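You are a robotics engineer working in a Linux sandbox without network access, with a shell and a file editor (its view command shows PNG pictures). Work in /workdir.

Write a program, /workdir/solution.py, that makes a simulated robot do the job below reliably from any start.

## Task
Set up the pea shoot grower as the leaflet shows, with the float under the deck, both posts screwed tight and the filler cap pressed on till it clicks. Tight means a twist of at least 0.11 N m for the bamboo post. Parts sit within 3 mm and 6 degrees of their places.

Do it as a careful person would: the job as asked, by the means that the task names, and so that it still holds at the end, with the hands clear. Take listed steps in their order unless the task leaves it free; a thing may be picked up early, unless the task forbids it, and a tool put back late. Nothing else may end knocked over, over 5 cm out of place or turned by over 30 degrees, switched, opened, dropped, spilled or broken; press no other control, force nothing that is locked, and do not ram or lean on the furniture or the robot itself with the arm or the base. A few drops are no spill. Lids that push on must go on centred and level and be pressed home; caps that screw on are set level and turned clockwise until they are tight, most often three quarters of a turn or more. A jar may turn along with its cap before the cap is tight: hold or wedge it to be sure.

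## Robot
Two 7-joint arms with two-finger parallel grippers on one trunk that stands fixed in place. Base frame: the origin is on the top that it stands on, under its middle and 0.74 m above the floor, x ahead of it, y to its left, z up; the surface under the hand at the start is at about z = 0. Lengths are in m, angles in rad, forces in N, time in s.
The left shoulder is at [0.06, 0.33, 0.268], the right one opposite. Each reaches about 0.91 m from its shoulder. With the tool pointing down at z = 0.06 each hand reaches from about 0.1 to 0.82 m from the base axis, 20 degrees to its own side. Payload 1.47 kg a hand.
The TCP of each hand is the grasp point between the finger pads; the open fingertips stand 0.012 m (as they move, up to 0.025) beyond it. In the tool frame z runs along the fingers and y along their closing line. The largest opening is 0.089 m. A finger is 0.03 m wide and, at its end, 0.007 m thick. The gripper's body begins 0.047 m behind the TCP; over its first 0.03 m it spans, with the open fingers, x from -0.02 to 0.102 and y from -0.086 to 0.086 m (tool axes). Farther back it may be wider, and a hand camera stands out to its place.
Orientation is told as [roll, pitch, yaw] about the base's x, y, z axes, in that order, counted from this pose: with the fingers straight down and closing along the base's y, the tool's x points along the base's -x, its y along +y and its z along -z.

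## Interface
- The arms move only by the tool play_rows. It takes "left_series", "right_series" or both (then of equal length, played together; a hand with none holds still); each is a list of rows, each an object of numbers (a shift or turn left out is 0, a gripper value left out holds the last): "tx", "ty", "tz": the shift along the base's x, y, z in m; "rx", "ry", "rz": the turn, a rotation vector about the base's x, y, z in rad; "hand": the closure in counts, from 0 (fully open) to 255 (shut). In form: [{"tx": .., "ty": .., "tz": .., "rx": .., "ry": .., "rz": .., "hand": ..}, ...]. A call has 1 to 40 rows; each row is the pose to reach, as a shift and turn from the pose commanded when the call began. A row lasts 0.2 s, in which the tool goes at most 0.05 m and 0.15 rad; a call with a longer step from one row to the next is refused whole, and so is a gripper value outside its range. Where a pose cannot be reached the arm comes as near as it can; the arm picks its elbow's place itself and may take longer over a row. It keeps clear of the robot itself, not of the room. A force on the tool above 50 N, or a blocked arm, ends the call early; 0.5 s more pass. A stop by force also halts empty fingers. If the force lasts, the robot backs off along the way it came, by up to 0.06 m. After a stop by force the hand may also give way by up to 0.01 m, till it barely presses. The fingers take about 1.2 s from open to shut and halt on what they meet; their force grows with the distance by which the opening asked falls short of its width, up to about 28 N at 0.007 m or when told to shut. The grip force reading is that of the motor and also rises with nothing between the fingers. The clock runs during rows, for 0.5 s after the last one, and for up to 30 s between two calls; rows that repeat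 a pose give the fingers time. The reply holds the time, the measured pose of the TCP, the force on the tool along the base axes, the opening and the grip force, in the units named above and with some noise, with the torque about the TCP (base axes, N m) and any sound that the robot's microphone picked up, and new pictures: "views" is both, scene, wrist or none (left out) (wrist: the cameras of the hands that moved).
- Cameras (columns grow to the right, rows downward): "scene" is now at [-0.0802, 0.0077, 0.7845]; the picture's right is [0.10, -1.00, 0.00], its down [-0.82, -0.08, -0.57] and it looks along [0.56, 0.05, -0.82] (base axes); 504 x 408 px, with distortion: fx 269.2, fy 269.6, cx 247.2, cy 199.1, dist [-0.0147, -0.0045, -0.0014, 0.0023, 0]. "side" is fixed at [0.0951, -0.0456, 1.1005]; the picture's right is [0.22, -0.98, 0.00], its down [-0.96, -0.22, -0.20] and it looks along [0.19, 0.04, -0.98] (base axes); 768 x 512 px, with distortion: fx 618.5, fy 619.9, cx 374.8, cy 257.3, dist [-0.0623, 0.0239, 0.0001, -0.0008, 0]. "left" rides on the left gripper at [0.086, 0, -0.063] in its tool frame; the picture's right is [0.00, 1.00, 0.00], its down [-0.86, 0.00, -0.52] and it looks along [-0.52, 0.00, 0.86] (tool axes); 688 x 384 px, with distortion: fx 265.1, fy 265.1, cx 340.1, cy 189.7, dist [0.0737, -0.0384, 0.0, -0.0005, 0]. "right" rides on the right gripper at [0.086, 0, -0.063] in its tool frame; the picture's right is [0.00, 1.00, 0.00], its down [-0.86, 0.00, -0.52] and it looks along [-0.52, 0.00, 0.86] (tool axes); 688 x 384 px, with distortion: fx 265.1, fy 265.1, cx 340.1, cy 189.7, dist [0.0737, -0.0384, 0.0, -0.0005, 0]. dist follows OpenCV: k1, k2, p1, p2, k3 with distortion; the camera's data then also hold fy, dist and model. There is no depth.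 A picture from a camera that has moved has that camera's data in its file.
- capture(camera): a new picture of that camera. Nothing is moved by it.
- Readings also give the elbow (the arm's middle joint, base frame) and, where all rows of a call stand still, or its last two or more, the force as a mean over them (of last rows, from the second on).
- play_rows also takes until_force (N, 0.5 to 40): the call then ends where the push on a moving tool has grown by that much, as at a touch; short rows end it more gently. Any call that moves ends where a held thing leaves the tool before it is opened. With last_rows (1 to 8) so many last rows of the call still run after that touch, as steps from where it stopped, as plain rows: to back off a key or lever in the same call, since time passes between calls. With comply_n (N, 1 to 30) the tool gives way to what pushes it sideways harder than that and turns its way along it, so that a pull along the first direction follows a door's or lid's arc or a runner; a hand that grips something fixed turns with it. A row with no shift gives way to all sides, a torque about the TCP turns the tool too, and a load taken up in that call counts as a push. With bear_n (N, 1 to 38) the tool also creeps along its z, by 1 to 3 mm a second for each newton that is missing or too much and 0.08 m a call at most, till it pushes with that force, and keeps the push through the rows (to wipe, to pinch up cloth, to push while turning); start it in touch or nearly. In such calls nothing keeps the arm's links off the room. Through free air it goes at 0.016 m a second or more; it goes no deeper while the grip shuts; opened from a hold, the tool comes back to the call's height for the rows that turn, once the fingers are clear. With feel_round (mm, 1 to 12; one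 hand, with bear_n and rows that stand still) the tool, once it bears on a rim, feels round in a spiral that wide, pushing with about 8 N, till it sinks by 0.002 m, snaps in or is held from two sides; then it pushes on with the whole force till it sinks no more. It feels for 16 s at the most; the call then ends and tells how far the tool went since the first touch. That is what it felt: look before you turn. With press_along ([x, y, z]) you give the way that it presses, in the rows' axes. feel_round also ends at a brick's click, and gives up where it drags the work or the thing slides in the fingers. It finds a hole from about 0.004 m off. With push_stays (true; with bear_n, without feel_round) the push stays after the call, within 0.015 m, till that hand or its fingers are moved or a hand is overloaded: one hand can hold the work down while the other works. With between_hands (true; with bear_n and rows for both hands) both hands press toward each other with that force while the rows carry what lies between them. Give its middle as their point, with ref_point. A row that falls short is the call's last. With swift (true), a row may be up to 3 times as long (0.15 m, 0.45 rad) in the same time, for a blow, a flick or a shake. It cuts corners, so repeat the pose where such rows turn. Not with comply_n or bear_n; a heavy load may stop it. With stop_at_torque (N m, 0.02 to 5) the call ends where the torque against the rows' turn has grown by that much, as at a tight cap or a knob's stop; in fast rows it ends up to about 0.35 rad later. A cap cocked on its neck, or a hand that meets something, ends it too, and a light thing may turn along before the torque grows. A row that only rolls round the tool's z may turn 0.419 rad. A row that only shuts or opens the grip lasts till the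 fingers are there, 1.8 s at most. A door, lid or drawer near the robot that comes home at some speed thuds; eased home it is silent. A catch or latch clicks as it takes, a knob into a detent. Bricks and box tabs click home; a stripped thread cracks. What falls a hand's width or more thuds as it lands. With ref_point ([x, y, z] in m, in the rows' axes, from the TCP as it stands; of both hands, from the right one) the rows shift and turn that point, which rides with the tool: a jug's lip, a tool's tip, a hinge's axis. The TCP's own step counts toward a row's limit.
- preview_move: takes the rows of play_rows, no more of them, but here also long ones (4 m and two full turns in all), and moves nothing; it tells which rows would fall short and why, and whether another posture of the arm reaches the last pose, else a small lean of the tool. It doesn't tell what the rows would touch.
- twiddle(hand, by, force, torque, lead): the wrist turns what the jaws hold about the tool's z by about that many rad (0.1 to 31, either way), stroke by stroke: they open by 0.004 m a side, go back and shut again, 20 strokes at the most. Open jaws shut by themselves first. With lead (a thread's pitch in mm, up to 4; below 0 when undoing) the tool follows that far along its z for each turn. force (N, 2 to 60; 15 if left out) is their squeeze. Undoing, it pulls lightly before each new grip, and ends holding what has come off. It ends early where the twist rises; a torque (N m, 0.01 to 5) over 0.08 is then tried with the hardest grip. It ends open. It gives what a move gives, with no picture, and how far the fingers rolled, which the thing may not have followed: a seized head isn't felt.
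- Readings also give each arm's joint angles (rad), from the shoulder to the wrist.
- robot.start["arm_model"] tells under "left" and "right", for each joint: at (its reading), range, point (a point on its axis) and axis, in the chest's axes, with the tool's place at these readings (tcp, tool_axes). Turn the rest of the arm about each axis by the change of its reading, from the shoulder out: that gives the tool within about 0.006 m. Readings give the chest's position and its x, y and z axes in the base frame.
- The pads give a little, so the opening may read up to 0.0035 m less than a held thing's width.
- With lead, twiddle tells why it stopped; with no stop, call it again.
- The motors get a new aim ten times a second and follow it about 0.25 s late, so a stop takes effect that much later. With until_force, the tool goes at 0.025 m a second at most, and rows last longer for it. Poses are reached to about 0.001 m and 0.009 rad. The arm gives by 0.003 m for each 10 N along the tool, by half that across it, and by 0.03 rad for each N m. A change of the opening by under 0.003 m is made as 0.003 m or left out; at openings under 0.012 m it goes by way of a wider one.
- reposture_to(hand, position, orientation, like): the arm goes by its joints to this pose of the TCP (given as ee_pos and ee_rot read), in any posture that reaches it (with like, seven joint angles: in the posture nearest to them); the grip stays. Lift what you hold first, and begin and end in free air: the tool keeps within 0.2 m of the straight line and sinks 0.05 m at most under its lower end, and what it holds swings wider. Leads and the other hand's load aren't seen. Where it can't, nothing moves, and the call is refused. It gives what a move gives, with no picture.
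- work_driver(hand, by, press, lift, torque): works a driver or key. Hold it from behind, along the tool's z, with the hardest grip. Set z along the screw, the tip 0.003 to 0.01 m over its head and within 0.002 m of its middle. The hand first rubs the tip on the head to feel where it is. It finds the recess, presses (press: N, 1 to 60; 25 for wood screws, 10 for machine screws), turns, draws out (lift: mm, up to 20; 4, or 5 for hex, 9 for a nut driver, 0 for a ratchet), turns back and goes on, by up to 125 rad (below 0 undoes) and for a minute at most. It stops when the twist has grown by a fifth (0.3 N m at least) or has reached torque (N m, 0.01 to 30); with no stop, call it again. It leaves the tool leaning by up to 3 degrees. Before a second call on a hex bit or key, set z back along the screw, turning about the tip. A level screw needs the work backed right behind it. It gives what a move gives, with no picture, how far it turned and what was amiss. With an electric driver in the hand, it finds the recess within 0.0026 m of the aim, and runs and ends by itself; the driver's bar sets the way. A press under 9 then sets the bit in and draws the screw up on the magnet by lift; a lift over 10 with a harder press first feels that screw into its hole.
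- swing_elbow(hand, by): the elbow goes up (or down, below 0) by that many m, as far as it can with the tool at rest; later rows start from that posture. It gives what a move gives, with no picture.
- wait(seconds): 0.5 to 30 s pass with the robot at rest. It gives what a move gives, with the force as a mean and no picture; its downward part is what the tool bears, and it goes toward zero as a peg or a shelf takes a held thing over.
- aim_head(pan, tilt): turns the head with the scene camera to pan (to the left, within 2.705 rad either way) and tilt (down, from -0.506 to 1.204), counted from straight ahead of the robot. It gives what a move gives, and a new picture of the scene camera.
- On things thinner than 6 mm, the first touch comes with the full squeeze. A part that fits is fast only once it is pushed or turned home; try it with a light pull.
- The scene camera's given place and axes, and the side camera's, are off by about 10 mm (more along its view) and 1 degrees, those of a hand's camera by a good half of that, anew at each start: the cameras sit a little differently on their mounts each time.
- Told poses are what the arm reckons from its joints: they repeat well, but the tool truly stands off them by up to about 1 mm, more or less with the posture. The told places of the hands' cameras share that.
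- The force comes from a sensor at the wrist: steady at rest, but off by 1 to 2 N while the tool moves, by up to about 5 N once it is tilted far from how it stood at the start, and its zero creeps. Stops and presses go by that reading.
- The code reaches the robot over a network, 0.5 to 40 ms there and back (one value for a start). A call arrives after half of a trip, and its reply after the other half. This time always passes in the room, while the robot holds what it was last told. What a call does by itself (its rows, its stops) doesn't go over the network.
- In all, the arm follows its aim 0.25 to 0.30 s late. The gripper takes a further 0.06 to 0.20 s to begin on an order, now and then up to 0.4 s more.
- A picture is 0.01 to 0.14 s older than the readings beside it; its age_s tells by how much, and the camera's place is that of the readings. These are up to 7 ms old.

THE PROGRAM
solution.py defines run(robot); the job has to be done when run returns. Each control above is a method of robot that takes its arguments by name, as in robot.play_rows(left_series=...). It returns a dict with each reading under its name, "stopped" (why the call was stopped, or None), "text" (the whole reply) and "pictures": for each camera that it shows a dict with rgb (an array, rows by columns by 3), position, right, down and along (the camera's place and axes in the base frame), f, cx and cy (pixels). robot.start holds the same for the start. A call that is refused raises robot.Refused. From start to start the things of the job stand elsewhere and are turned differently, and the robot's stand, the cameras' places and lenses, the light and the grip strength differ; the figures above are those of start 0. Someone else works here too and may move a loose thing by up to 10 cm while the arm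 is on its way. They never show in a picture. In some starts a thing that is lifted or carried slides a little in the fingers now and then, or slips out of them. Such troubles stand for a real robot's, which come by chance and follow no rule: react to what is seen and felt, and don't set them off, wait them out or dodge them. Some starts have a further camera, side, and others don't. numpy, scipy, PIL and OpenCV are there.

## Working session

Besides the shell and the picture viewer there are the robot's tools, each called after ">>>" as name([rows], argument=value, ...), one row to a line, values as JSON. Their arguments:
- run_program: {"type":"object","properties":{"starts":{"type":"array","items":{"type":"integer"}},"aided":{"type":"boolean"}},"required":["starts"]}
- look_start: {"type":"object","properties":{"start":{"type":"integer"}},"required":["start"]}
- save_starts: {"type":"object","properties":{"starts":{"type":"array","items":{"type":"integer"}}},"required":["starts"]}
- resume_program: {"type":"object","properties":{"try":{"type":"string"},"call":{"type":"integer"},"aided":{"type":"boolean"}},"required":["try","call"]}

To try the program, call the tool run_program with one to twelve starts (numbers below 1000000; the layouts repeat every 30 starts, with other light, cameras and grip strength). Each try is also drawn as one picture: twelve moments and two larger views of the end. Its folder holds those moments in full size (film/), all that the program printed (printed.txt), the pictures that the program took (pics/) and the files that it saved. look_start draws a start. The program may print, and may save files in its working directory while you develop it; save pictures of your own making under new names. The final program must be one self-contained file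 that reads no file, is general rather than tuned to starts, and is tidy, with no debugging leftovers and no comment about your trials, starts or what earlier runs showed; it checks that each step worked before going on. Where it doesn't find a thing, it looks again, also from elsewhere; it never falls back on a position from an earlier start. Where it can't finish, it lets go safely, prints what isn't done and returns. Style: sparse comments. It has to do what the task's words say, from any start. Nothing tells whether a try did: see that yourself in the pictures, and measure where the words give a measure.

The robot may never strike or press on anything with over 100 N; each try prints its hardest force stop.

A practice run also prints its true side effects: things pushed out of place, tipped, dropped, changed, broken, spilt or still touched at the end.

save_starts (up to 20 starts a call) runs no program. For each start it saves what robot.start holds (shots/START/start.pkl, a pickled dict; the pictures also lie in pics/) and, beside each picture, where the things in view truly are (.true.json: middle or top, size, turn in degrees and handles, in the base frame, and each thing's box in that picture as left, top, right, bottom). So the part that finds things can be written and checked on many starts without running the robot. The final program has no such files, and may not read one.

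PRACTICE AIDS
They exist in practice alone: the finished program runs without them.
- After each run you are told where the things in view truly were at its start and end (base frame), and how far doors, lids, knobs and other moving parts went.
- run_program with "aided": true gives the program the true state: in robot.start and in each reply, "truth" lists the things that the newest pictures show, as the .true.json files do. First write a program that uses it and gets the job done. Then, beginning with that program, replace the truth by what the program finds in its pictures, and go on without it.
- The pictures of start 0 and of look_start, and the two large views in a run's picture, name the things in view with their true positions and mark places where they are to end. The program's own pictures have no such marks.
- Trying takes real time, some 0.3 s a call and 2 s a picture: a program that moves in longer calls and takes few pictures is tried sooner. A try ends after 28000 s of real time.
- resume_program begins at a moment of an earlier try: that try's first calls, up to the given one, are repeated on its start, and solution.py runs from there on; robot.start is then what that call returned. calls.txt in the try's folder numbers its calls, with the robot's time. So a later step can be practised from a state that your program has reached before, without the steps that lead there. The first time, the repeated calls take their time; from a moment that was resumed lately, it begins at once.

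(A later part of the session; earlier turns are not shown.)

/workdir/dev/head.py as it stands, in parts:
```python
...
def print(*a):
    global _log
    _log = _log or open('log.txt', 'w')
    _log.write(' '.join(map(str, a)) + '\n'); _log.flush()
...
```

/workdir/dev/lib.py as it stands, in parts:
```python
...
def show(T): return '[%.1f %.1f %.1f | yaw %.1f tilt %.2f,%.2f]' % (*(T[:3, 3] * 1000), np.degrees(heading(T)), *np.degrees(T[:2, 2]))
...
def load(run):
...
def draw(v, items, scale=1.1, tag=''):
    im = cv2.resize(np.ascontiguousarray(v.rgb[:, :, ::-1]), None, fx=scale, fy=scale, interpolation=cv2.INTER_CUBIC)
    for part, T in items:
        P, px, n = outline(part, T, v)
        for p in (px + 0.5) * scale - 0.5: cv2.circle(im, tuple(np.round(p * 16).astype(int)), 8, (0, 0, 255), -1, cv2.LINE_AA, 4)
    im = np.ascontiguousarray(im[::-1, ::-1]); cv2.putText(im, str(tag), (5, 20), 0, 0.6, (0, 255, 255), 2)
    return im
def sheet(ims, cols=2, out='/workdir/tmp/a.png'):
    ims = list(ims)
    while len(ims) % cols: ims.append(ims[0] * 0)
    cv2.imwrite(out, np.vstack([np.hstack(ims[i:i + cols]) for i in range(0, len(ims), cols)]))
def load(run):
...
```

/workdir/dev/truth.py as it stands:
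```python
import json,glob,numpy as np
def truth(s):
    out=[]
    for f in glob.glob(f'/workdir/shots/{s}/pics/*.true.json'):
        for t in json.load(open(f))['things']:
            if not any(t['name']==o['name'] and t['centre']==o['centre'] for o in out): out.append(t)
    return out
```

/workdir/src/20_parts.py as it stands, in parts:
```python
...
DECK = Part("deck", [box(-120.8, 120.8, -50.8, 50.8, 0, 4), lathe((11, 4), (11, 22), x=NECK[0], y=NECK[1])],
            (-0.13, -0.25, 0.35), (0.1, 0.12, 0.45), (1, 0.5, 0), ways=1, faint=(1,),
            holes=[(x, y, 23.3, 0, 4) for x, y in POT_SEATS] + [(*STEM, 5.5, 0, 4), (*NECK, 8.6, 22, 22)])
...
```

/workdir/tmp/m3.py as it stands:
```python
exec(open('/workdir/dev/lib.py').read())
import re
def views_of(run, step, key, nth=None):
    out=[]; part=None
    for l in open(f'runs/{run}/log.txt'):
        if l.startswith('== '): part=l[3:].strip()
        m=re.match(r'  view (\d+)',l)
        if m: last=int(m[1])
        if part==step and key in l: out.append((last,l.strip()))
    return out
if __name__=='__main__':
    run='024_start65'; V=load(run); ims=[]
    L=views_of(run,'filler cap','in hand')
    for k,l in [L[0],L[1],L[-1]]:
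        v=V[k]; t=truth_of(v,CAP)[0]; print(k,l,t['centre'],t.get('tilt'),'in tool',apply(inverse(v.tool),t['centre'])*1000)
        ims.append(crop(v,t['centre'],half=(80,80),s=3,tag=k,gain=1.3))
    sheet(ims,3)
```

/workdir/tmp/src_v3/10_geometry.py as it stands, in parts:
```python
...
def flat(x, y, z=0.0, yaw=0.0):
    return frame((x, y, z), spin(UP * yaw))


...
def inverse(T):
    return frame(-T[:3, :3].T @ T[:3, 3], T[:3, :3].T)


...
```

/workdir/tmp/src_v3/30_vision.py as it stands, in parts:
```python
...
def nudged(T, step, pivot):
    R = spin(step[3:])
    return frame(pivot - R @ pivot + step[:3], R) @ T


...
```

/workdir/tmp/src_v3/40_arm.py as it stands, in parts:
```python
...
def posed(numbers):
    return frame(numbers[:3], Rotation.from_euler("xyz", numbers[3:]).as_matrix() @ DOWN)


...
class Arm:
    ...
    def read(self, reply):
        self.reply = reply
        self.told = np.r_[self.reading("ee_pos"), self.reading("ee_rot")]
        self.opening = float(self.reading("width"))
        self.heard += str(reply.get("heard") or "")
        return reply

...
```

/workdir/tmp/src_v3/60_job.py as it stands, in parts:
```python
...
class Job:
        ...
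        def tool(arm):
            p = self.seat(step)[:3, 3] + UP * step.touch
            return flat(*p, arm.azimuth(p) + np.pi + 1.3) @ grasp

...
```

```bash
cd /workdir; cat src/30_vision.py src/32_search.py src/35_mount.py; cat dev/build.py dev/head.py dev/offs.py; ls src dev
```

```text
CAMERA = frame((0.086, 0, -0.063), [[0, -0.8557, -0.5175], [1, 0, 0], [0, -0.5175, 0.8557]])
WIDE = (8, 5, 3, 2, 2)


class View:
    """A picture with its camera. mount corrects the told place (shift and turn, camera axes)."""

    def __init__(self, picture, mount=np.zeros(6), opening=None):
        self.rgb = np.asarray(picture["rgb"])
        self.image = cv2.GaussianBlur(self.rgb.astype(np.float32), (0, 0), 0.6)
        u, _, vt = np.linalg.svd(np.array([picture[k] for k in ("right", "down", "along")], float).T)
        self.told = frame(picture["position"], u @ vt)
        self.tool = self.told @ inverse(CAMERA)
        self.f = np.array([picture["f"], picture.get("fy", picture["f"])], float)
        self.c = np.array([picture["cx"], picture["cy"]], float)
        self.dist = np.array(picture.get("dist", np.zeros(5)), float)
        self.remount(mount)
        self.clear = np.zeros(self.rgb.shape[:2], np.uint8)
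        self.clear[2:-2, 2:-2] = 1
        if opening is not None:
            self.hide(finger_solids(opening), self.tool, 3)

    def remount(self, mount):
        self.pose = self.told @ frame(mount[:3], spin(mount[3:]))
        self.eye = self.pose[:3, 3]

    def normalised(self, points):
        q = (points - self.eye) @ self.pose[:3, :3]
        return q[..., :2] / np.maximum(q[..., 2:], 0.005)

    def project(self, points):
        q = self.normalised(np.asarray(points, float))
        x, y = q[..., 0], q[..., 1]
        k1, k2, p1, p2, k3 = self.dist
        r = np.minimum(x * x + y * y, 2.4)
        g = 1 + r * (k1 + r * (k2 + r * k3))
        bent = np.stack([x * g + 2 * p1 * x * y + p2 * (r + 2 * x * x), y * g + p1 * (r + 2 * y * y) + 2 * p2 * x * y], -1)
        return np.clip(bent * self.f + self.c, -1e4, 1e4)

    def bearings(self, pixels):
        K = np.array([[self.f[0], 0, self.c[0]], [0, self.f[1], self.c[1]], [0, 0, 1]])
        q = cv2.undistortPointsIter(np.asarray(pixels, float).reshape(-1, 1, 2), K, self.dist, None, None, (3, 30, 1e-9))
        return unit(np.c_[q.reshape(-1, 2), np.ones(len(q))])

    def hide(self, solids, T, margin=3):
        for solid in solids:
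            hull = cv2.convexHull(np.round(self.project(apply(T, solid))).astype(np.int32))
            cv2.fillConvexPoly(self.clear, hull, 0)
            cv2.polylines(self.clear, [hull], True, 0, 2 * margin)
        return self

    def without(self, things):
        view = copy(self)
        view.clear = self.clear.copy()
        for thing in things:
            view.hide(thing.look.solids, thing.pose)
        return view

    def sees(self, pixels):
        h, w = self.clear.shape
        u, v = np.round(pixels[..., 0]).astype(int), np.round(pixels[..., 1]).astype(int)
        return self.clear[np.clip(v, 0, h - 1), np.clip(u, 0, w - 1)] > 0

    def sample(self, pixels, image=None):
        image = self.image if image is None else image
        q = pixels.reshape(-1, 2).astype(np.float32)
        q = np.r_[q, np.zeros((-len(q) % 1024, 2), np.float32)].reshape(-1, 1024, 2)
        values = cv2.remap(image, q, None, cv2.INTER_LINEAR, borderMode=cv2.BORDER_REPLICATE)
        return values.reshape((-1,) + image.shape[2:])[:pixels.size // 2].reshape(pixels.shape[:-1] + image.shape[2:])


def finger_solids(opening):
    w, tip = opening / MM / 2, fingertip(opening) / MM
    one = [box(-16, 16, w, w + 7, tip - 18, tip - 1), box(-16, 16, w, w + 12, tip - 42, tip - 17),
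           np.r_[box(-16, 16, w, w + 17, tip - 42, tip - 40), box(-16, 16, w - 4, w + 40, -44, -42)]]
    return one + [s * [1, -1, 1] for s in one]


def outline(part, T, view, spacing=3.0):
    """Points of the part's visible outline (its own frame), their pixels and outward picture normals."""
    plane = [view.normalised(apply(T, s)) * view.f for s in part.solids]
    corners = [cv2.convexHull(p.astype(np.float32), returnPoints=False)[:, 0] for p in plane]
    points, tangents = [], []
    for i, (solid, p, k) in enumerate(zip(part.solids, plane, corners)):
        k = np.r_[k, k[0]]
        run = np.r_[0, np.cumsum(np.linalg.norm(np.diff(p[k], axis=0), axis=1))]
        s = np.linspace(0, run[-1], int(np.clip(run[-1] / spacing, 12, 400)), endpoint=False)
        j = np.searchsorted(run, s, "right") - 1
        a, b = solid[k[j]], solid[k[j + 1]]
        P = a + (b - a) * ((s - run[j]) / (run[j + 1] - run[j]))[:, None]
        q = view.normalised(apply(T, P)) * view.f
        keep = np.full(len(P), i not in part.faint)
        for other, (po, ko) in enumerate(zip(plane, corners)):
            if other != i:
                sides = unit(np.roll(po[ko], -1, 0) - po[ko]) @ [[0, -1], [1, 0]]
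                keep &= (q @ sides.T - (sides * po[ko]).sum(1)).max(1) > 1.0
        points.append(P[keep])
        tangents.append(unit(b - a)[keep])
    eye = apply(inverse(T), view.eye)
    for i, (x, y, r, bottom, top) in enumerate(part.holes + part.mouths):
        P = ring(r, top, x, y, int(np.clip(3 * r, 20, 60)))
        inward = unit(np.c_[[x * MM, y * MM] - P[:, :2], np.zeros(len(P))])
        P[((eye - P) * inward).sum(1) > 0, 2] = bottom * MM
        points.append(P)
        tangents.append(np.cross(inward, UP) * np.sign(eye[2] - top * MM) * (1 if i < len(part.holes) else -1))
    P, tangents = np.vstack(points), np.vstack(tangents)
    pixels = view.project(apply(T, P))
    along = unit(view.project(apply(T, P + 1e-4 * tangents)) - pixels)
    keep = view.sees(pixels) & (P[:, 2] >= part.lowest * MM)
    return P[keep], pixels[keep], along[keep] @ [[0, -1], [1, 0]]


def edge_matches(part, T, view, reach):
    """For each outline point, the nearby edge whose inner side has more of the part's hue, and its weight."""
    P, pixels, normals = outline(part, T, view)
    if not len(P):
        return P, pixels, normals, np.zeros(0)
    steps = np.arange(-reach - 1.5, reach + 1.6, 0.5)
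    line = pixels[:, None] + steps[None, :, None] * normals[:, None]
    across = (normals @ [[0, 1], [-1, 0]])[:, None]
    colour = sum(view.sample(line + k * across) for k in (-1, 0, 1)) / 3
    slope = np.linalg.norm(colour[:, 3:-1] - colour[:, 1:-3], axis=2)
    before, here, after = slope[:, :-2], slope[:, 1:-1], slope[:, 2:]
    tint = np.log((colour[:, :-6] + 6) / (colour[:, 6:] + 6)) @ part.hue
    strength = here * (here >= before) * (here > after) * np.clip(tint / 0.3, 0, 1)
    best = np.arange(len(P)), np.argmax(strength * np.exp(-0.7 * (steps[3:-3] / reach) ** 2), 1)
    between = (before - after)[best] / np.minimum((before - 2 * here + after)[best], -1e-6)
    offset = steps[3 + best[1]] + 0.25 * np.clip(between, -1, 1)
    return P, pixels + offset[:, None] * normals, normals, np.clip((strength[best] - 1) / 5, 0, 1)


def nudged(T, step, pivot):
    R = spin(step[3:])
    return frame(pivot - R @ pivot + step[:3], R) @ T


def fit(part, T, views, slack, reaches=(6, 4, 2.5, 2, 2), pivot=None, axes=np.eye(3)):
    """Moves the part onto the pictures' edges. slack: likely shift (m) and turn (rad) along axes.

    Returns the pose and the share of the outline that then lies on an edge."""
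    slack = np.array(slack, float)
    basis = np.kron(np.eye(2), axes)[:, slack > 0] * slack[slack > 0]
    pivot = T[:3, 3] if pivot is None else pivot
    x = np.zeros(basis.shape[1])
    for reach in reaches:
        found = [(v,) + edge_matches(part, nudged(T, basis @ x, pivot), v, reach) for v in views]
        weight = np.concatenate([m[4] for m in found])
        if weight.sum() < 6:
            return T, 0.0

        def misfit(x):
            pose = nudged(T, basis @ x, pivot)
            return np.concatenate([((v.project(apply(pose, P)) - at) * n).sum(1) for v, P, at, n, _ in found])

        for _ in range(4):
            e = misfit(x)
            J = np.array([(misfit(x + 1e-3 * d) - e) / 1e-3 for d in np.eye(len(x))]).T
            w = weight / (1 + (e / (0.3 * reach)) ** 2) ** 2
            x -= np.linalg.solve(J.T * w @ J + 3 * np.eye(len(x)), J.T * w @ e + 3 * x)
    return nudged(T, basis @ x, pivot), float(np.mean(np.minimum(2 * weight, 1) * (np.abs(misfit(x)) < 1.2)))


def best_fit(part, starts, views, slack, *options, enough=0.88):
    """The best of the fits from several starts; a later one has to be clearly better."""
    pose, best = starts[0], 0.0
    for T in starts:
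        guess, share = fit(part, T, views, slack, *options)
        if share > best + 0.05:
            pose, best = guess, share
        if best > enough:
            break
    return pose, best


def around(T, step):
    along, across = spin(UP * heading(T)).T[:2] * step
    return [T] + [moved(T, *shift) for shift in (along, -along, across, -across)]


def tones(rgb):
    r, g, b = np.moveaxis(np.log(rgb + 4), -1, 0)
    return np.stack([r - g, g - b, (r + g + b) / 3], -1)


def wood_tone(views):
    """The table's colour, against which the parts' colours are given."""
    table = np.mgrid[0.05:0.6:0.01, -0.65:0.65:0.01, 0:1].reshape(3, -1).T
    seen = np.vstack([tones(v.sample(p[v.sees(p)])) for v in views for p in [v.project(table)]])
    warmth = seen[:, 0] + seen[:, 1]
    return np.median(seen[warmth >= np.percentile(warmth, 65)], 0)


def likeness(part, view):
    return (1 + (((tones(view.image) - view.wood - part.colour) / part.spread) ** 2).sum(-1) / 6).astype(np.float32) ** -3


def colour_score(part, T, views):
    means = []
    for points in (part.inner, part.outer):
        pixels = [v.project(apply(T, points)) for v in views]
        values = np.concatenate([v.sample(p, likeness(part, v))[v.sees(p)] for v, p in zip(views, pixels)])
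        means.append(values.sum() / (len(values) + 5))
    return means[0] - 0.7 * means[1]


def colour_peaks(part, views, rests, area, count, cell=0.0025):
    """The poses, from rests shifted over area (x0, x1, y0, y1), at which the colours suit the part best."""
    pad = int(np.abs(part.corners).max() * 1.15 / cell) + 4
    xs, ys = (np.arange(area[i] - pad * cell, area[i + 1] + pad * cell, cell) for i in (0, 2))
    nx, ny = len(xs) - 2 * pad, len(ys) - 2 * pad
    maps, layers = [likeness(part, v) for v in views], {}

    def layer(z):
        if z not in layers:
            plane = np.stack(np.broadcast_arrays(xs[:, None], ys, z * MM), -1)
            pixels = [v.project(plane) for v in views]
            layers[z] = sum(np.float32([v.sample(p, m), np.ones(p.shape[:2])] * v.sees(p)) for v, p, m in zip(views, pixels, maps))
        return layers[z]

    def mean(points):
        total = np.zeros((2, nx, ny), np.float32)
        for (i, j), z in zip(np.round(points[:, :2] / cell).astype(int) + pad, np.round(points[:, 2] / 0.006) * 6):
            total += layer(z)[:, i:i + nx, j:j + ny]
        return total[0] / (total[1] + 0.15 * len(points))

    scores = np.array([mean(apply(T, part.inner)) - 0.7 * mean(apply(T, part.outer)) for T in rests])
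    best, peaks = scores.max(0), []
    for _ in range(count):
        i, j = np.unravel_index(np.argmax(best), best.shape)
        if best[i, j] < 0.08:
            break
        peaks.append(moved(rests[np.argmax(scores[:, i, j])], xs[i + pad], ys[j + pad]))
        best[max(i - 7, 0):i + 8, max(j - 7, 0):j + 8] = 0
    return peaks


def standing(part, z):
    return [flat(0, 0, z, yaw) for yaw in ([0] if part.round else np.arange(0, 2 * np.pi / part.ways, 0.07))]


def search(part, views, rests, area, count=1):
    """Finds up to count parts of a kind in the views, the surest first."""
    found = []
    slant = 0.02 * (part is RAIL)
    slack = [0.008, 0.008, 0.002 * (len(views) > 1), slant, slant, 0.06 * (not part.round)]
    for peak in colour_peaks(part, views, rests, area, count + (14 if part.round else 3)):
        for T in [peak, peak @ flat(0, 0, 0, np.pi)] if part.ways == 1 else [peak]:
            T, share = best_fit(part, around(T, 0.008), views, slack, WIDE)
            for step in (0.004, 0.007):
                if 0.2 < share < 0.85:
                    T, share = best_fit(part, around(T, step), views, slack, (3, 2, 2))
            colour = colour_score(part, T, views)
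            print('    cand', part.name, show(T), 'share %.2f colour %.2f' % (share, colour))  #D
            if share > 0.5 and share * colour > 0.1:
                found.append((share + colour / 2, T))
        best = []
        for score, T in sorted(found, key=lambda f: -f[0]):
            if len(best) < count and all(gap(T, other) > 0.022 for _, other in best):
                best.append((score, T))
        if sum(score > 1.05 for score, _ in best) == count and part.round:
            break
    return [T for _, T in best] if found else []


def shared_features(views):
    """For each pair of views, the bearings of the marks that both show."""
    sift = cv2.SIFT_create(contrastThreshold=0.012, enable_precise_upscale=True)
    marks = [sift.detectAndCompute(cv2.cvtColor(v.rgb, cv2.COLOR_RGB2GRAY), None) for v in views]
    pairs = []
    for (u, (ku, du)), (v, (kv, dv)) in combinations(zip(views, marks), 2):
        if min(len(ku), len(kv)) < 2:
            continue
        alike = [a for a, b in cv2.BFMatcher().knnMatch(du, dv, k=2) if a.distance < 0.72 * b.distance]
        pixels = np.array([ku[m.queryIdx].pt + kv[m.trainIdx].pt for m in alike]).reshape(-1, 4)
        pixels = pixels[np.linalg.norm(pixels[:, :2] - pixels[:, 2:], axis=1) > 6]
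        if len(pixels) > 3:
            pairs.append((u, v, u.bearings(pixels[:, :2]), v.bearings(pixels[:, 2:])))
    return pairs


def solve_mount(views):
    """The camera's mount at which rays to the same marks meet, its doubt (m), and the marks."""
    pairs = shared_features(views)
    if not pairs:
        return np.zeros(6), np.inf, np.zeros((0, 3))

    def rays(mount):
        for view in views:
            view.remount(mount)
        return [np.vstack(c) for c in zip(*[(a @ u.pose[:3, :3].T, b @ v.pose[:3, :3].T, 0 * a + u.eye, 0 * a + v.eye)
                                            for u, v, a, b in pairs])]

    def misses(mount):
        a, b, p, q = rays(mount)
        na, nb = np.cross(q - p, a), np.cross(q - p, b)
        return views[0].f[0] * (na * b).sum(1) / np.sqrt((na ** 2 + nb ** 2).sum(1) + 1e-12)

    mount = np.zeros(6)
    for scale in (3, 1, 0.4):
        result = least_squares(lambda m: np.r_[misses(m), 40 * m], mount, loss="cauchy", f_scale=scale, x_scale=0.01)
        mount = result.x
    doubt = 0.4 * np.sqrt(np.trace(np.linalg.pinv(result.jac.T @ result.jac)[:3, :3]))
    a, b, p, q = rays(mount)
    normal = np.cross(a, b)
    depth = (np.cross(q - p, b) * normal).sum(1) / ((normal ** 2).sum(1) + 1e-12)
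    good = (np.abs(misses(mount)) < 0.7) & (np.linalg.norm(normal, axis=1) > 0.15) & (depth > 0.05)
    return mount, doubt, (p + a * depth[:, None])[good]


def leaning_board(marks):
    """Points that fill the sloping plane on which most marks lie: the leaflet."""
    marks = marks[(marks[:, 0] > 0.45) & (marks[:, 2] > 0.02)]
    if len(marks) < 20:
        return np.zeros((0, 3))
    trios = marks[np.random.default_rng(0).integers(len(marks), size=(300, 3))]
    normals = unit(np.cross(trios[:, 1] - trios[:, 0], trios[:, 2] - trios[:, 0]))
    on = np.abs(marks @ normals.T - (normals * trios[:, 0]).sum(1)) < 0.004
    marks = marks[on[:, np.argmax(on.sum(0) * (np.abs(normals[:, 0]) > 0.5))]]
    slope = np.linalg.lstsq(np.c_[marks[:, 1:], np.ones(len(marks))], marks[:, 0], rcond=None)[0]
    low, high = np.percentile(marks[:, 1], [0.5, 99.5])
    y, z = np.mgrid[low - 0.05:high + 0.05:0.008, 0:0.32:0.008].reshape(2, -1)
    return np.c_[slope[0] * y + slope[1] * z + slope[2], y, z]
import sys, glob, re
src = [open(f).read() for f in sorted(glob.glob('/workdir/src/*.py'))]
if len(sys.argv) > 1 and sys.argv[1] == 'final':
    text = ''.join(l for l in ''.join(src).splitlines(True) if not l.rstrip().endswith('#D'))
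else:
    text = src[0] + open('/workdir/dev/head.py').read() + ''.join(src[1:])
    if len(sys.argv) > 1: text += '\n\n' + open(sys.argv[1]).read()
    text += '''

_run = run
def run(robot):
    t0 = time.time()
    try:
        _run(Spy(robot))
    except Exception:
        say(traceback.format_exc())
    finally:
        pickle.dump(_shots, open('shots.pkl', 'wb')); say('real %.0f cpu %.0f' % (time.time() - t0, time.process_time()))
'''
open('/workdir/solution.py', 'w').write(text)
compile(text, 'solution.py', 'exec')

import pickle, time, builtins, traceback
np.set_printoptions(linewidth=220, suppress=True, precision=4)
_log = None
_shots = []
def print(*a):
    global _log
    _log = _log or open('log.txt', 'w')
    _log.write(' '.join(map(str, a)) + '\n'); _log.flush()
def say(*a):
    print(*a); builtins.print(*a)
def show(T):
    return '[%.1f %.1f %.1f | yaw %.1f tilt %.2f,%.2f]' % (*(T[:3, 3] * 1000), np.degrees(heading(T)), *np.degrees(T[:2, 2]))
def keep_view(arm, picture):
    print('  view', len(_shots), arm.side, 'bias', np.round(arm.bias * 1000, 1))
    _shots.append((str(len(_shots)), arm.side, picture, {k: v for k, v in arm.reply.items() if k != 'pictures'}, arm.mount))
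class Spy:
    def __init__(s, robot): s._r = robot; s.start = robot.start; s.Refused = robot.Refused; s.n = 0
    def __getattr__(s, name):
        f = getattr(s._r, name)
        def call(**k):
            s.n += 1
            r = f(**k)
            if name in ('preview_move', 'capture'): return r
            h = k.get('hand') or ('left' if 'left_series' in k else 'right')
            o = {a: (len(b) if a.endswith('series') else b) for a, b in k.items()}
            plain = ('ee_pos', 'ee_rot', 'contact_force', 'torque', 'width', 'gripper_force', 'joint angles', 'elbow', 'mean force', "tool's z of")
            extra = {a: b for a, b in r.items() if a not in ('t', 'text', 'pictures', 'truth', 'chest position', 'chest axes', 'head pan, tilt') and not a.endswith(plain) and b is not None}
            print('#%d t%.0f' % (s.n, r['t']), name, o, '->', r[h + '_ee_pos'], r[h + '_ee_rot'], 'F', r.get(h + '_mean force', r[h + '_contact_force']), 'M', r[h + '_torque'], 'w', r[h + '_width'], r[h + '_gripper_force'], 'j', np.round(r[h + '_joint angles'], 1), extra or '')
            return r
        return call
_states = {}
def dump(job):
    ix = lambda s: -1 if s is BASE else STEPS.index(s)
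    _states[job.robot.n] = dict(fitted=[(ix(s), t.pose) for s, t in job.fitted.items()], loose=[(t.part.name, t.pose) for t in job.loose], board=job.board[::3].astype('f4'),
                                arms=[(a.mount.copy(), a.wood, a.bias.copy()) for a in job.arms], arm=job.arms.index(job.arm), views=len(_shots))
    print('STATE', job.robot.n); pickle.dump(_states, open('states.pkl', 'wb'))
def restore(robot, n, st):
    job = Job(robot); robot.n = n; P = {p.name: p for p in HOLDS}
    for i, T in st['fitted']:
        s = BASE if i < 0 else STEPS[i]; job.fitted[s] = Thing(s.part, T); job.fitted[s].look = SEATED.get(s.part, s.part)
    job.loose = [Thing(P[k], T) for k, T in st['loose']]; job.board = st['board'].astype(float); job.arm = job.arms[st['arm']]
    for a, (m, w, b) in zip(job.arms, st['arms']): a.mount, a.wood, a.bias = m, w, b
    return job
"""Final offsets from the printed truth (works for unaided runs too)."""
exec(open('/workdir/dev/lib.py').read())
import re, os
SEATS={FLOAT:[(*STEM,49)],DECK:[(0,0,75)],CAP:[(*NECK,84)],POST:[(*s,138) for s in STUDS],POT:[(*s,53) for s in POT_SEATS],SEEDLING:[(*s,66) for s in POT_SEATS],DOME:[(*s,108) for s in POT_SEATS],RAIL:[(0,STUDS[0][1],193)]}
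def trough_of(things):
    tr=[t for t in things if t['name']=='grower trough'][0]
    posts=[t for t in things if t['name']=='bamboo post' and t['centre'][2]>0.13]
    def res(x):
        T=flat(x[0],x[1],0,x[2])
        r=[(apply(T,(0,0.015,0))[:2]-tr['centre'][:2])/0.00029, [wrap(x[2]-np.radians(tr['yaw']))/np.radians(0.29)]]
        for t in posts:
            r.append(min((apply(T,np.r_[s,0]/1000)[:2]-t['centre'][:2] for s in STUDS),key=np.linalg.norm)/0.00029)
        return np.concatenate(r)
    T=flat(*tr['centre'][:2],0,np.radians(tr['yaw']))@frame((0,-0.015,0))
    x=least_squares(res,np.r_[T[:2,3],heading(T)],x_scale=[.001,.001,.01]).x
    return flat(x[0],x[1],0,x[2])
def offsets(things):
    T=trough_of(things); out={}
    for t in things:
        p=NAMES.get(t['name'])
        if p in SEATS:
            q=apply(inverse(T),t['centre'])*1000; k=int(np.argmin([np.linalg.norm(q-s) for s in SEATS[p]]))
            out[p.name,k]=(q-SEATS[p][k],t.get('tilt',0))
    return out
def end_truth(run):
    S=pickle.load(open(f'/workdir/runs/{run}/shots.pkl','rb'))
    out=[]
    for s in S[::-1][:6]:
        for t in s[3].get('truth') or []:
            if t['name'] in NAMES and not any(o['name']==t['name'] and np.linalg.norm(np.subtract(o['centre'],t['centre']))<0.05 for o in out): out.append(t)
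    return out
if __name__=='__main__':
    import collections; A=collections.defaultdict(list)
    for run in sys.argv[1:]:
        o=offsets(end_truth(run))
        print(run[-8:],' '.join('%s(%.1f,%.1f%s%s)%s'%(n[:2],d[0],d[1],',z%.0f'%d[2] if abs(d[2])>.5 else '',' t%d'%t if t else '','!!'*int(np.linalg.norm(d)>2.5)) for (n,k),(d,t) in sorted(o.items()) if n not in('post',)))
        for (n,k),(d,t) in o.items():
            A[n].append(d[:2])
            par={'seedling':('pot',k),'dome':('pot',k),'pot':('deck',0),'filler cap':('deck',0)}.get(n)
            if par in o: A[n+' vs parent'].append((d-o[par][0])[:2])
    for n,v in A.items():
        v=np.array(v); r=np.linalg.norm(v,axis=1); print('%-22s'%n,len(v),'mean',v.mean(0),'sd',v.std(0),'rms %.2f max %.1f'%(np.sqrt((r**2).mean()),r.max()))
dev:
ba1.py
ba2.py
base.py
build.py
cam.py
col.py
final.py
fing.py
fing2.py
head.py
kin.py
lib.py
log.sh
meas.py
mont.py
offs.py
part.sh
rect.py
sum.py
truth.py

src:
10_geometry.py
20_parts.py
30_vision.py
32_search.py
35_mount.py
40_arm.py
50_plan.py
60_job.py
```

```bash
cd /workdir; cat dev/lib.py | head -60; for s in 47 74 56; do echo == $s; grep -E "^==|in hand|: " runs/027_start$s/log.txt | grep -v "^#" | awk '/^==/{p=$2} /in hand/{ if (p=="seedling" || p=="deck") print p, $0} /fingers as/{print}' ; done
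```

```text
import sys, glob, pickle, json, time
sys.path.insert(0, '/workdir/dev')
for f in sorted(glob.glob('/workdir/src/*.py')):
    exec(compile(''.join(l if not l.rstrip().endswith('#D') else '\n' for l in open(f)), f, 'exec'))
np.set_printoptions(linewidth=220, suppress=True, precision=2)
from truth import truth
def show(T): return '[%.1f %.1f %.1f | yaw %.1f tilt %.2f,%.2f]' % (*(T[:3, 3] * 1000), np.degrees(heading(T)), *np.degrees(T[:2, 2]))
NAMES = {'grower trough': TROUGH, 'water float': FLOAT, 'pot deck': DECK, 'plant pot': POT, 'seedling': SEEDLING, 'seedling dome': DOME, 'bamboo rail': RAIL, 'filler cap': CAP, 'bamboo post': POST}
def true_things(st):
    out = []
    for t in truth(st % 30):
        if t['name'] not in NAMES: continue
        p = NAMES[t['name']]; T = flat(*t['centre'][:2], t['foot_top_z'][0], np.radians(t['yaw']))
        if p is TROUGH: T = T @ frame((0, -0.015, 0))
        out.append((p, T))
    return out
def load(run):
    S = pickle.load(open(f'/workdir/runs/{run}/shots.pkl', 'rb'))
    M = {}
    for l in open(f'/workdir/runs/{run}/log.txt'):
        if l.startswith('MOUNT'): M[l.split()[1]] = np.array(l[l.index('[') + 1:l.index(']')].split(), float) / 1000
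    V = []
    for s in S:
        v = View(s[2], M.get(s[1], s[4]), s[3][s[1] + '_width']); v.side = s[1]; v.reply = s[3]; V.append(v)
    return V
def draw(v, items, scale=1.1, tag=''):
    im = cv2.resize(np.ascontiguousarray(v.rgb[:, :, ::-1]), None, fx=scale, fy=scale, interpolation=cv2.INTER_CUBIC)
    for part, T in items:
        P, px, n = outline(part, T, v)
        for p in (px + 0.5) * scale - 0.5: cv2.circle(im, tuple(np.round(p * 16).astype(int)), 8, (0, 0, 255), -1, cv2.LINE_AA, 4)
    im = np.ascontiguousarray(im[::-1, ::-1]); cv2.putText(im, str(tag), (5, 20), 0, 0.6, (0, 255, 255), 2)
    return im
def sheet(ims, cols=2, out='/workdir/tmp/a.png'):
    ims = list(ims)
    while len(ims) % cols: ims.append(ims[0] * 0)
    cv2.imwrite(out, np.vstack([np.hstack(ims[i:i + cols]) for i in range(0, len(ims), cols)]))
def load(run):
    S = pickle.load(open(f'/workdir/runs/{run}/shots.pkl', 'rb')); V = []
    try: st = pickle.load(open(f'/workdir/runs/{run}/states.pkl', 'rb')); st = st[min(st)]['arms']
    except OSError: st = None
    M = {l.split()[1]: np.array(l[l.index('[') + 1:l.index(']')].split(), float) / 1000 for l in open(f'/workdir/runs/{run}/log.txt') if l.startswith('MOUNT')}
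    for s in S:
        k = int(s[1] == 'right')
        v = View(s[2], st[k][0] if st else M.get(s[1], s[4]), s[3][s[1] + '_width']); v.side = s[1]; v.reply = s[3]; v.wood = st[k][1] if st else None; V.append(v)
    return V
def states(run): return list(pickle.load(open(f'/workdir/runs/{run}/states.pkl', 'rb')).values())
def crop(v, p, items=(), half=(66, 66), s=3, tag='', gain=1.0):
    c = v.project(np.array(p)); x0, y0 = np.round(c - half)
    Mx = np.array([[s, 0, -x0 * s + (s - 1) / 2], [0, s, -y0 * s + (s - 1) / 2]], float)
    im = cv2.warpAffine(np.ascontiguousarray(v.rgb[:, :, ::-1]), Mx, (int(2 * half[0] * s), int(2 * half[1] * s)), flags=cv2.INTER_CUBIC)
    im = (255 * (im / 255.) ** (1 / gain)).astype(np.uint8)
    for part, T in items:
        P, px, n = outline(part, T, v, 5)
        for q in px @ Mx[:, :2].T + Mx[:, 2]: cv2.circle(im, tuple(np.round(q * 16).astype(int)), 20, (0, 0, 255), -1, cv2.LINE_AA, 4)
    im = np.ascontiguousarray(im[::-1, ::-1]); cv2.putText(im, str(tag), (3, 15), 0, 0.5, (0, 255, 255), 1)
    return im
def truth_of(v, part=None, near=None):
    out = []
    for t in v.reply.get('truth') or []:
        if t['name'] in NAMES and (part is None or NAMES[t['name']] is part): out.append(t)
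== 47
deck   in hand [-0.2  0.7 -1.6] [ 0.6  0.1 -0.2] share 0.76
deck   in hand [0.2 0.1 0.1] [-0.  -0.4 -0.1] share 0.84
seedling   in hand [0.  0.1 0. ] [ 0.1 -0.   0. ] share 0.31
seedling: it is not in the fingers as it should be
seedling   in hand [0.1 0.1 0.3] [ 0.1 -0.1  0. ] share 0.42
seedling   in hand [ 0.1 -0.1  0.2] [-0. -0. -0.] share 0.36
seedling   in hand [-0.  -0.1 -0.7] [-0.  0. -0.] share 0.39
== 74
deck   in hand [-0.2  0.5 -0.3] [-0.2 -0.1 -2.5] share 0.92
deck   in hand [-0.  0.  0.] [-0.3 -0.2 -0.2] share 0.91
deck   in hand [-0.1  0.   0.2] [ 1.1 -1.9 -0.3] share 0.89
deck   in hand [ 0.1 -0.   0.1] [-0.8  1.5 -0.7] share 0.91
deck   in hand [0.  0.  0.1] [-0.2 -0.1 -0.5] share 0.92
seedling   in hand [0.1 0.  0.7] [ 0.  -0.2 -0. ] share 0.67
seedling   in hand [ 0.1 -0.   0.6] [-0.  -0.1 -0. ] share 0.72
seedling   in hand [ 0.  -0.1  0. ] [-0.1 -0.   0. ] share 0.27
seedling: it is not in the fingers as it should be
seedling   in hand [0.1 0.1 0.8] [ 0.1 -0.2 -0. ] share 0.62
== 56
deck   in hand [-0. -0. -0.] [-0.1  0.5 -0.2] share 0.11
deck: it is not in the fingers as it should be
deck   in hand [ 0.3 -0.1 -0.2] [-0.6 -0.3 -0.7] share 0.79
deck   in hand [ 1.2 -1.2  0.7] [ 0.8  1.1 -0.3] share 0.72
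seedling   in hand [ 0.2 -0.   1. ] [-0.1 -0.2 -0. ] share 0.71
seedling   in hand [ 0.1 -0.   0.5] [-0.1 -0.1  0. ] share 0.62
seedling   in hand [ 0.1 -0.1  0.7] [-0.1 -0.2  0. ] share 0.65
```

```bash
cd /workdir; grep -n -B14 -A12 "deck: it is not in" runs/027_start56/log.txt | cut -c1-330; grep -n -B4 "seedling: it is not in" runs/027_start47/log.txt runs/027_start74/log.txt | grep view
```

```text
131-  track trough [321.8 -118.2 0.2 | yaw 2.1 tilt 0.00,0.00] share 0.88 moved 0.0
132-  CHECK flat [0.8 -0.1 0.0 | yaw 0.0 tilt 0.00,0.00] share 0.75 colour 0.45
133-== deck
134-STATE 37
135-  plan 0.53 left [407.1 280.8 57.0 | yaw 38.8 tilt 6.68,5.36] [282.5 -148.2 100.3 | yaw 130.3 tilt -5.53,6.53]
136-#39 t106 play_rows {'left_series': 12, 'views': 'wrist'} -> [0.4064, 0.2809, 0.092] [0.004, 0.148, 0.683] F [0.26, 0.35, -0.43] M [0.06, 0.01, -0.01] w 0.036 0.1 j [ 0.2 -0.1 -0.1  2.6  0.1  0.8 -2.5] 
137-  view 25 left bias [ 1.   0.1 -0.1 -1.1  0.3 -0.1]
138-  close look [435.5 240.4 21.4 | yaw -89.4 tilt -0.38,-0.07] share 0.98 colour 0.64 moved 0.7
139-#40 t106 play_rows {'left_series': 1} -> [0.4049, 0.2799, 0.0802] [-0.002, 0.143, 0.672] F [0.0, 0.2, -0.3] M [-0.03, 0.01, -0.01] w 0.036 0.2 j [ 0.2 -0.1 -0.1  2.6  0.1  0.7 -2.5] 
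140-#41 t108 play_rows {'left_series': 6, 'until_force': 4} -> [0.4057, 0.2798, 0.0555] [-0.002, 0.143, 0.682] F [0.2, 0.1, 0.0] M [-0.02, 0.03, 0.0] w 0.036 0.0 j [ 0.2  0.  -0.1  2.6  0.2  0.7 -2.5] 
141-#42 t110 play_rows {'left_series': 2} -> [0.4056, 0.2799, 0.0566] [-0.002, 0.143, 0.681] F [0.08, 0.06, -0.09] M [0.0, 0.06, 0.0] w 0.0236 27.5 j [ 0.2  0.  -0.1  2.6  0.2  0.7 -2.5] 
142-#43 t115 play_rows {'left_series': 24, 'views': 'wrist'} -> [0.2809, -0.1483, 0.1343] [-0.003, 0.146, 2.269] F [0.11, 0.03, -1.17] M [-0.04, 0.07, -0.01] w 0.0232 27.9 j [ 0.6  0.3  0.6  2.1 -0.3  0.7  0.5] 
143-  view 26 left bias [ 0.9  0.1 -0.  -1.9 -1.7  0.4]
144-  in hand [-0. -0. -0.] [-0.1  0.5 -0.2] share 0.11
145:deck: it is not in the fingers as it should be
146-#44 t120 play_rows {'left_series': 21} -> [0.4058, 0.2799, 0.0818] [0.0, 0.143, 0.686] F [0.2, 0.4, -1.4] M [-0.03, 0.05, 0.0] w 0.0232 27.6 j [ 0.2 -0.1 -0.1  2.6  0.1  0.7 -2.5] 
147-#45 t124 play_rows {'left_series': 18, 'until_force': 3.5} -> [0.4062, 0.2799, 0.0606] [-0.005, 0.146, 0.677] F [-0.1, 0.4, 0.3] M [-0.09, 0.0, 0.01] w 0.0232 27.6 j [ 0.2 -0.  -0.1  2.6  0.2  0.7 -2.5] {'stopped': "stopped in row 18 (left hand): the force on the tool changed by as much as was asked; the commanded pose now l
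148-#46 t126 play_rows {'left_series': 2} -> [0.4063, 0.2799, 0.0606] [-0.003, 0.146, 0.676] F [0.0, 0.15, -0.03] M [-0.05, 0.0, 0.0] w 0.0296 0.1 j [ 0.2 -0.  -0.1  2.6  0.2  0.7 -2.5] 
149-#47 t128 play_rows {'left_series': 6, 'views': 'wrist'} -> [0.4062, 0.2802, 0.1106] [-0.005, 0.146, 0.677] F [-0.01, 0.17, 0.04] M [-0.04, 0.02, -0.01] w 0.0296 0.2 j [ 0.2 -0.1 -0.1  2.5  0.1  0.8 -2.5] 
150-  view 27 left bias [ 0.6 -0.1 -0.1 -0.8  0.6 -0.3]
151-#48 t132 play_rows {'left_series': 21, 'views': 'wrist'} -> [0.3993, 0.3302, 0.2805] [0.003, -0.004, 2.902] F [0.1, 0.13, -0.08] M [-0.04, 0.04, -0.01] w 0.0888 0.1 j [-0.2 -0.5  0.2  2.3  0.1  1.3 -0.3] 
152-  view 28 left bias [ 1.4  0.1 -0.4 -1.5 -1.4  1.5]
153-#49 t136 play_rows {'left_series': 14, 'views': 'wrist'} -> [0.3282, 0.3295, 0.2801] [-0.002, 0.396, 1.569] F [0.09, 0.09, 0.02] M [0.01, 0.03, -0.01] w 0.0888 0.1 j [ 0.1 -0.7 -0.3  2.5  0.2  1.4 -1.7] 
154-  view 29 left bias [ 0.8 -0.1 -0.4 -1.8 -0.6  0.6]
155-    cand deck [432.2 236.9 21.5 | yaw -96.2 tilt 0.00,0.00] share 0.95 colour 0.79
156-    cand deck [432.2 236.9 21.5 | yaw 83.8 tilt 0.00,0.00] share 0.46 colour 0.51
157-    cand deck [459.9 234.0 21.8 | yaw 83.9 tilt 0.00,0.00] share 0.59 colour 0.48
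runs/027_start47/log.txt-381-#138 t486 play_rows {'right_series': 22, 'views': 'wrist'} -> [0.408, -0.0047, 0.1533] [-0.003, -0.302, -1.42] F [-0.03, 1.39, -0.41] M [-0.16, -0.02, -0.01] w 0.0345 6.3 j [ 2.   0.7 -1.3  1.9  0.4  1.2 -1.3] 
runs/027_start47/log.txt-382-  view 57 right bias [ 0.4  0.8  0.1  1.5  1.4 -0.1]
runs/027_start74/log.txt-423-#170 t573 play_rows {'right_series': 32, 'views': 'wrist'} -> [0.303, 0.0451, 0.1534] [-0.002, -0.303, -2.58] F [-0.06, 0.72, -0.02] M [-0.05, -0.06, 0.02] w 0.0337 6.8 j [0.7 0.2 0.3 2.  0.1 1.2 0.4] 
runs/027_start74/log.txt-424-  view 66 right bias [ 1.2  0.3  0.2 -0.4 -0.3  0.5]
```

```bash
cd /workdir; cat > tmp/v1.py <<'E'
exec(open('/workdir/dev/lib.py').read())
V=load('027_start56'); v=V[26]
T0=flat(0.4355,0.2404,0.0214,np.radians(-89.4))
tool0=nudged(posed(np.array([0.4056, 0.2799, 0.0566,-0.002, 0.143, 0.681])),np.array([1,.1,-.1,-1.1,.3,-.1])/1000,np.array([0.4056, 0.2799, 0.0566]))
held=inverse(tool0)@T0
ims=[draw(V[25],[(DECK,T0)],tag='25'),draw(v,[(DECK,v.tool@held)],tag='26')]
for r,k in (('027_start47',57),('027_start74',66)):
    ims.append(draw(load(r)[k],[],tag=r))
sheet(ims)
print([t for t in v.reply['truth'] if 'deck' in t['name']], show(v.tool@held))
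E
python3 tmp/v1.py
```

```text
[{'name': 'pot deck', 'centre': [0.324, -0.122, 0.106], 'size': [0.242, 0.102, 0.022], 'yaw': -4.0, 'tilt': 3, 'foot_top_z': [0.088, 0.125]}] [321.0 -118.7 99.2 | yaw 1.6 tilt -0.19,0.19]
```

View /workdir/tmp/a.png

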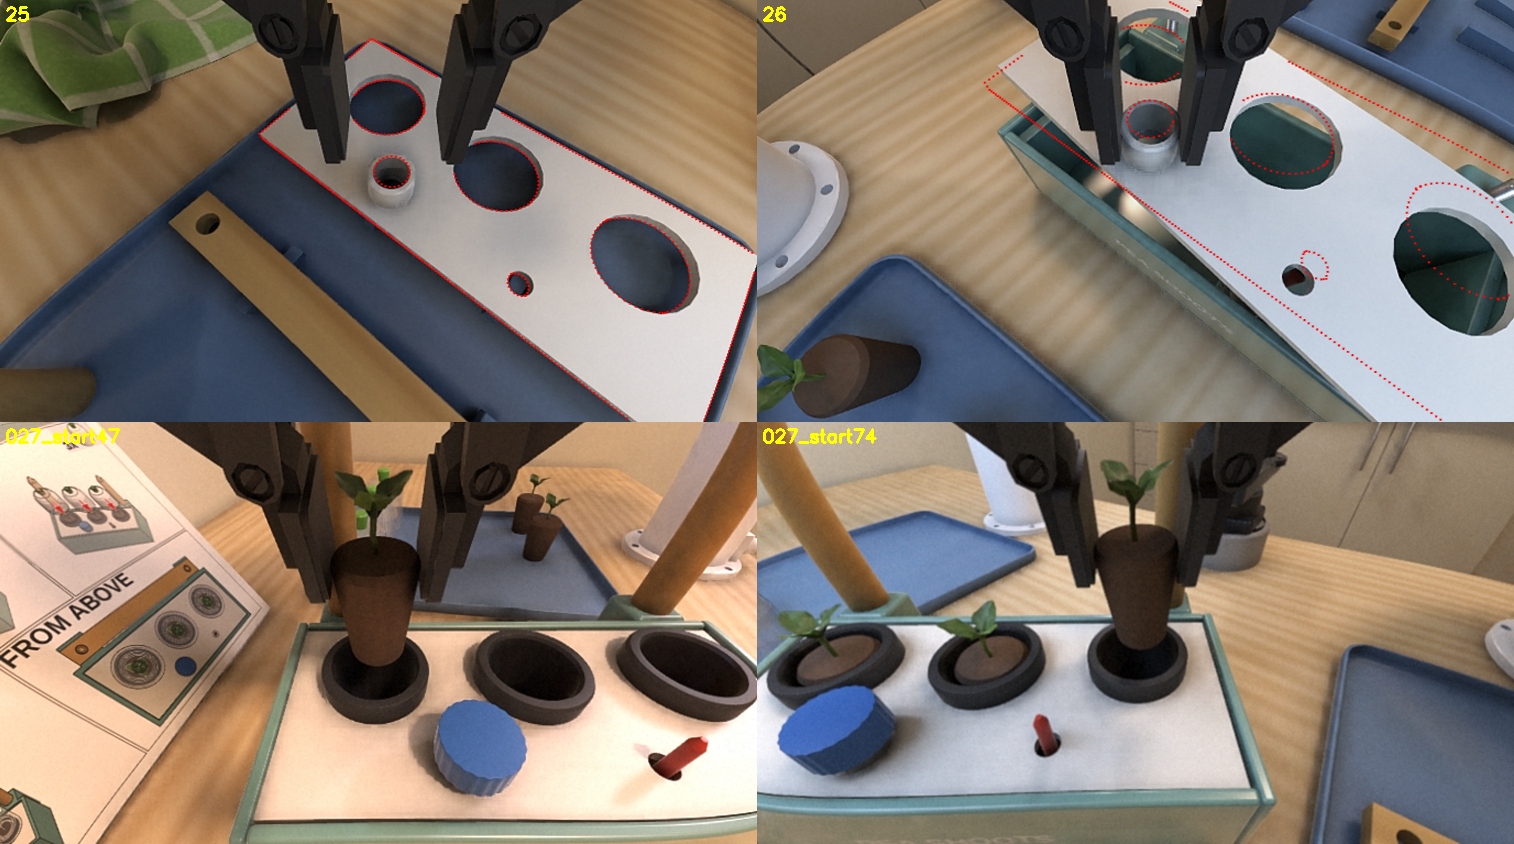

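```bash
cd /workdir; for r in runs/02[4-7]_*; do awk '/^==/{p=$2} /in hand/{print p, $NF}' $r/log.txt; done | sort -k1,1 -k2,2n | awk '{n[$1]++; if (n[$1]<=8) s[$1]=s[$1]" "$2} END{for (k in s) print k, n[k], s[k]}'; cat tmp/ih.py; cat dev/sum.py; ls runs/027_start56; cat runs/027_start56/printed.txt | head -30
```

```text
seedling 72  0.00 0.27 0.31 0.34 0.36 0.39 0.42 0.43
rail 48  0.29 0.38 0.41 0.44 0.46 0.49 0.51 0.51
pot 76  0.48 0.48 0.49 0.51 0.53 0.53 0.54 0.54
deck 67  0.11 0.65 0.66 0.67 0.67 0.69 0.69 0.70
filler 37  0.56 0.67 0.67 0.75 0.84 0.84 0.86 0.91
dome 66  0.61 0.62 0.62 0.62 0.63 0.63 0.64 0.65
post 51  0.59 0.62 0.65 0.68 0.72 0.74 0.78 0.79
float 24  0.46 0.55 0.59 0.62 0.62 0.63 0.68 0.69
exec(open('/workdir/tmp/m3.py').read().split("if __name__")[0])
import os, collections
from multiprocessing import Pool
RUNS=[r for r in sorted(os.listdir('runs')) if r[:3] in sys.argv[1:]]
class R:
    start={f'{s}_{k}':v for s in('left','right') for k,v in dict(ee_pos=[0,0,0],ee_rot=[0,0,0],width=.08).items()}
def nums(t): return np.array(re.findall(r'-?\d+\.?\d*',t),float)
def one(run):
    V=load(run); out=[]; job=Job(R()); P={p.name:p for p in HOLDS}; part=None; T=None; tool=None
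    for l in open(f'runs/{run}/log.txt'):
        if l.startswith('== '): part=P[l[3:].strip()]
        m=re.match(r'  view (\d+)',l)
        if m: last=int(m[1])
        if l.startswith('  close look'):
            n=nums(l.split(']')[0]); T=frame(n[:3]/1000, swing(UP,unit(np.r_[np.radians(n[4:6]),1]))@spin(UP*np.radians(n[3]))); cv=V[last]; tool=None
            bias=np.r_[cv.tool[:3,3]-np.array(cv.reply[cv.side+'_ee_pos']), turn_between(posed(np.r_[cv.reply[cv.side+'_ee_pos'],cv.reply[cv.side+'_ee_rot']]),cv.tool)]
        if l.startswith('#') and T is not None and tool is None and "_series': 2}" in l and float(l.split(' w ')[1].split()[1])>0.5:
            n=nums(l.split('->')[1].split('F')[0]); tool=nudged(posed(n),bias,n[:3])
        if l.startswith('  in hand') and T is not None and tool is not None:
            th=Thing(part,T); th.held=inverse(tool)@T; th.held[1,3]-=apply(th.held,HOLDS[part].point)[1]; job.load=th
            v=V[last]; pose=job.find_load(v); prior=v.tool@th.held; T=None
            t=truth_of(v,part,prior[:3,3]+UP*part.height/2)
            if pose is None or not t: out.append((run,part.name,None,None,None)); continue
            a=spin(UP*facing(v.tool)); mid=(0,0,part.height/2)
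            out.append((run,part.name,(apply(pose,mid)-t[0]['centre'])@a*1000,(apply(prior,mid)-t[0]['centre'])@a*1000,np.r_[np.degrees(tilt(pose)),t[0].get('tilt',0)]))
    return out
if __name__=='__main__':
    with Pool(2) as Pl: res=sum(Pl.map(one,RUNS),[])
    for n in [p.name for p in HOLDS]:
        r=[x for x in res if x[1]==n and x[2] is not None]
        f=np.array([x[2] for x in r]); p=np.array([x[3] for x in r])
        print(n,len(r),'none',[x[0][-2:] for x in res if x[1]==n and x[2] is None],'fit',np.median(f,0),f.std(0),'prior',np.median(p,0),p.std(0))
        for x in r:
            if np.abs(x[2]-np.median(f,0)).max()>2: print('     ',x)
import sys, re
for run in sys.argv[1:]:
    print('#####', run); line = ''
    for l in open(f'/workdir/runs/{run}/log.txt'):
        l = l.rstrip()
        if l.startswith('=='): print(line); line = l[3:7]
        elif l.startswith('  close look'): line += ' cl %s/%s/%s' % re.search(r'share (\S+) colour (\S+) moved (\S+)', l).groups()
        elif l.startswith('  in hand'): line += ' ih ' + re.sub(r'\s+', ' ', l[10:]).replace('share ', '').replace('[ ', '[').replace(' ]', ']')
        elif l.startswith('  lowered'): line += ' lo ' + l[13:].split('|')[0].strip() + ']'
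        elif l.startswith('  CHECK flat'): line += ' CK ' + l[13:].split('|')[0].strip()[:-4] + '] %s/%s' % re.search(r'share (\S+) colour (\S+)', l).groups()
        elif 'twiddle' in l: line += ' TW ' + re.search(r"rolled': ([\d.]+)", l).group(1)
        elif l.startswith('#') and 'heard' in l: line += ' HEARD ' + re.search(r"'heard': '([^']*)", l).group(1) + ('@' + re.search(r"'bear_n': (\d+)", l).group(1) if 'bear_n' in l else '')
        elif l.startswith('  level'): line += ' level ' + l.split()[3] + ' ' + l.split()[-1]
        elif l.startswith('  preview'): line += ' PV'
        elif l[:1].islower() and ':' in l and not l[1].isdigit(): line += ' !!' + l.split(':', 1)[1][:50]
    print(line)
calls.txt
film
film.png
log.txt
pics
printed.txt
shots.pkl
solution.py
states.pkl
t115 deck: it is not in the fingers as it should be
real 931 cpu 33awk: fatal: cannot open file `runs/025_start43/log.txt' for reading: No such file or directory
```

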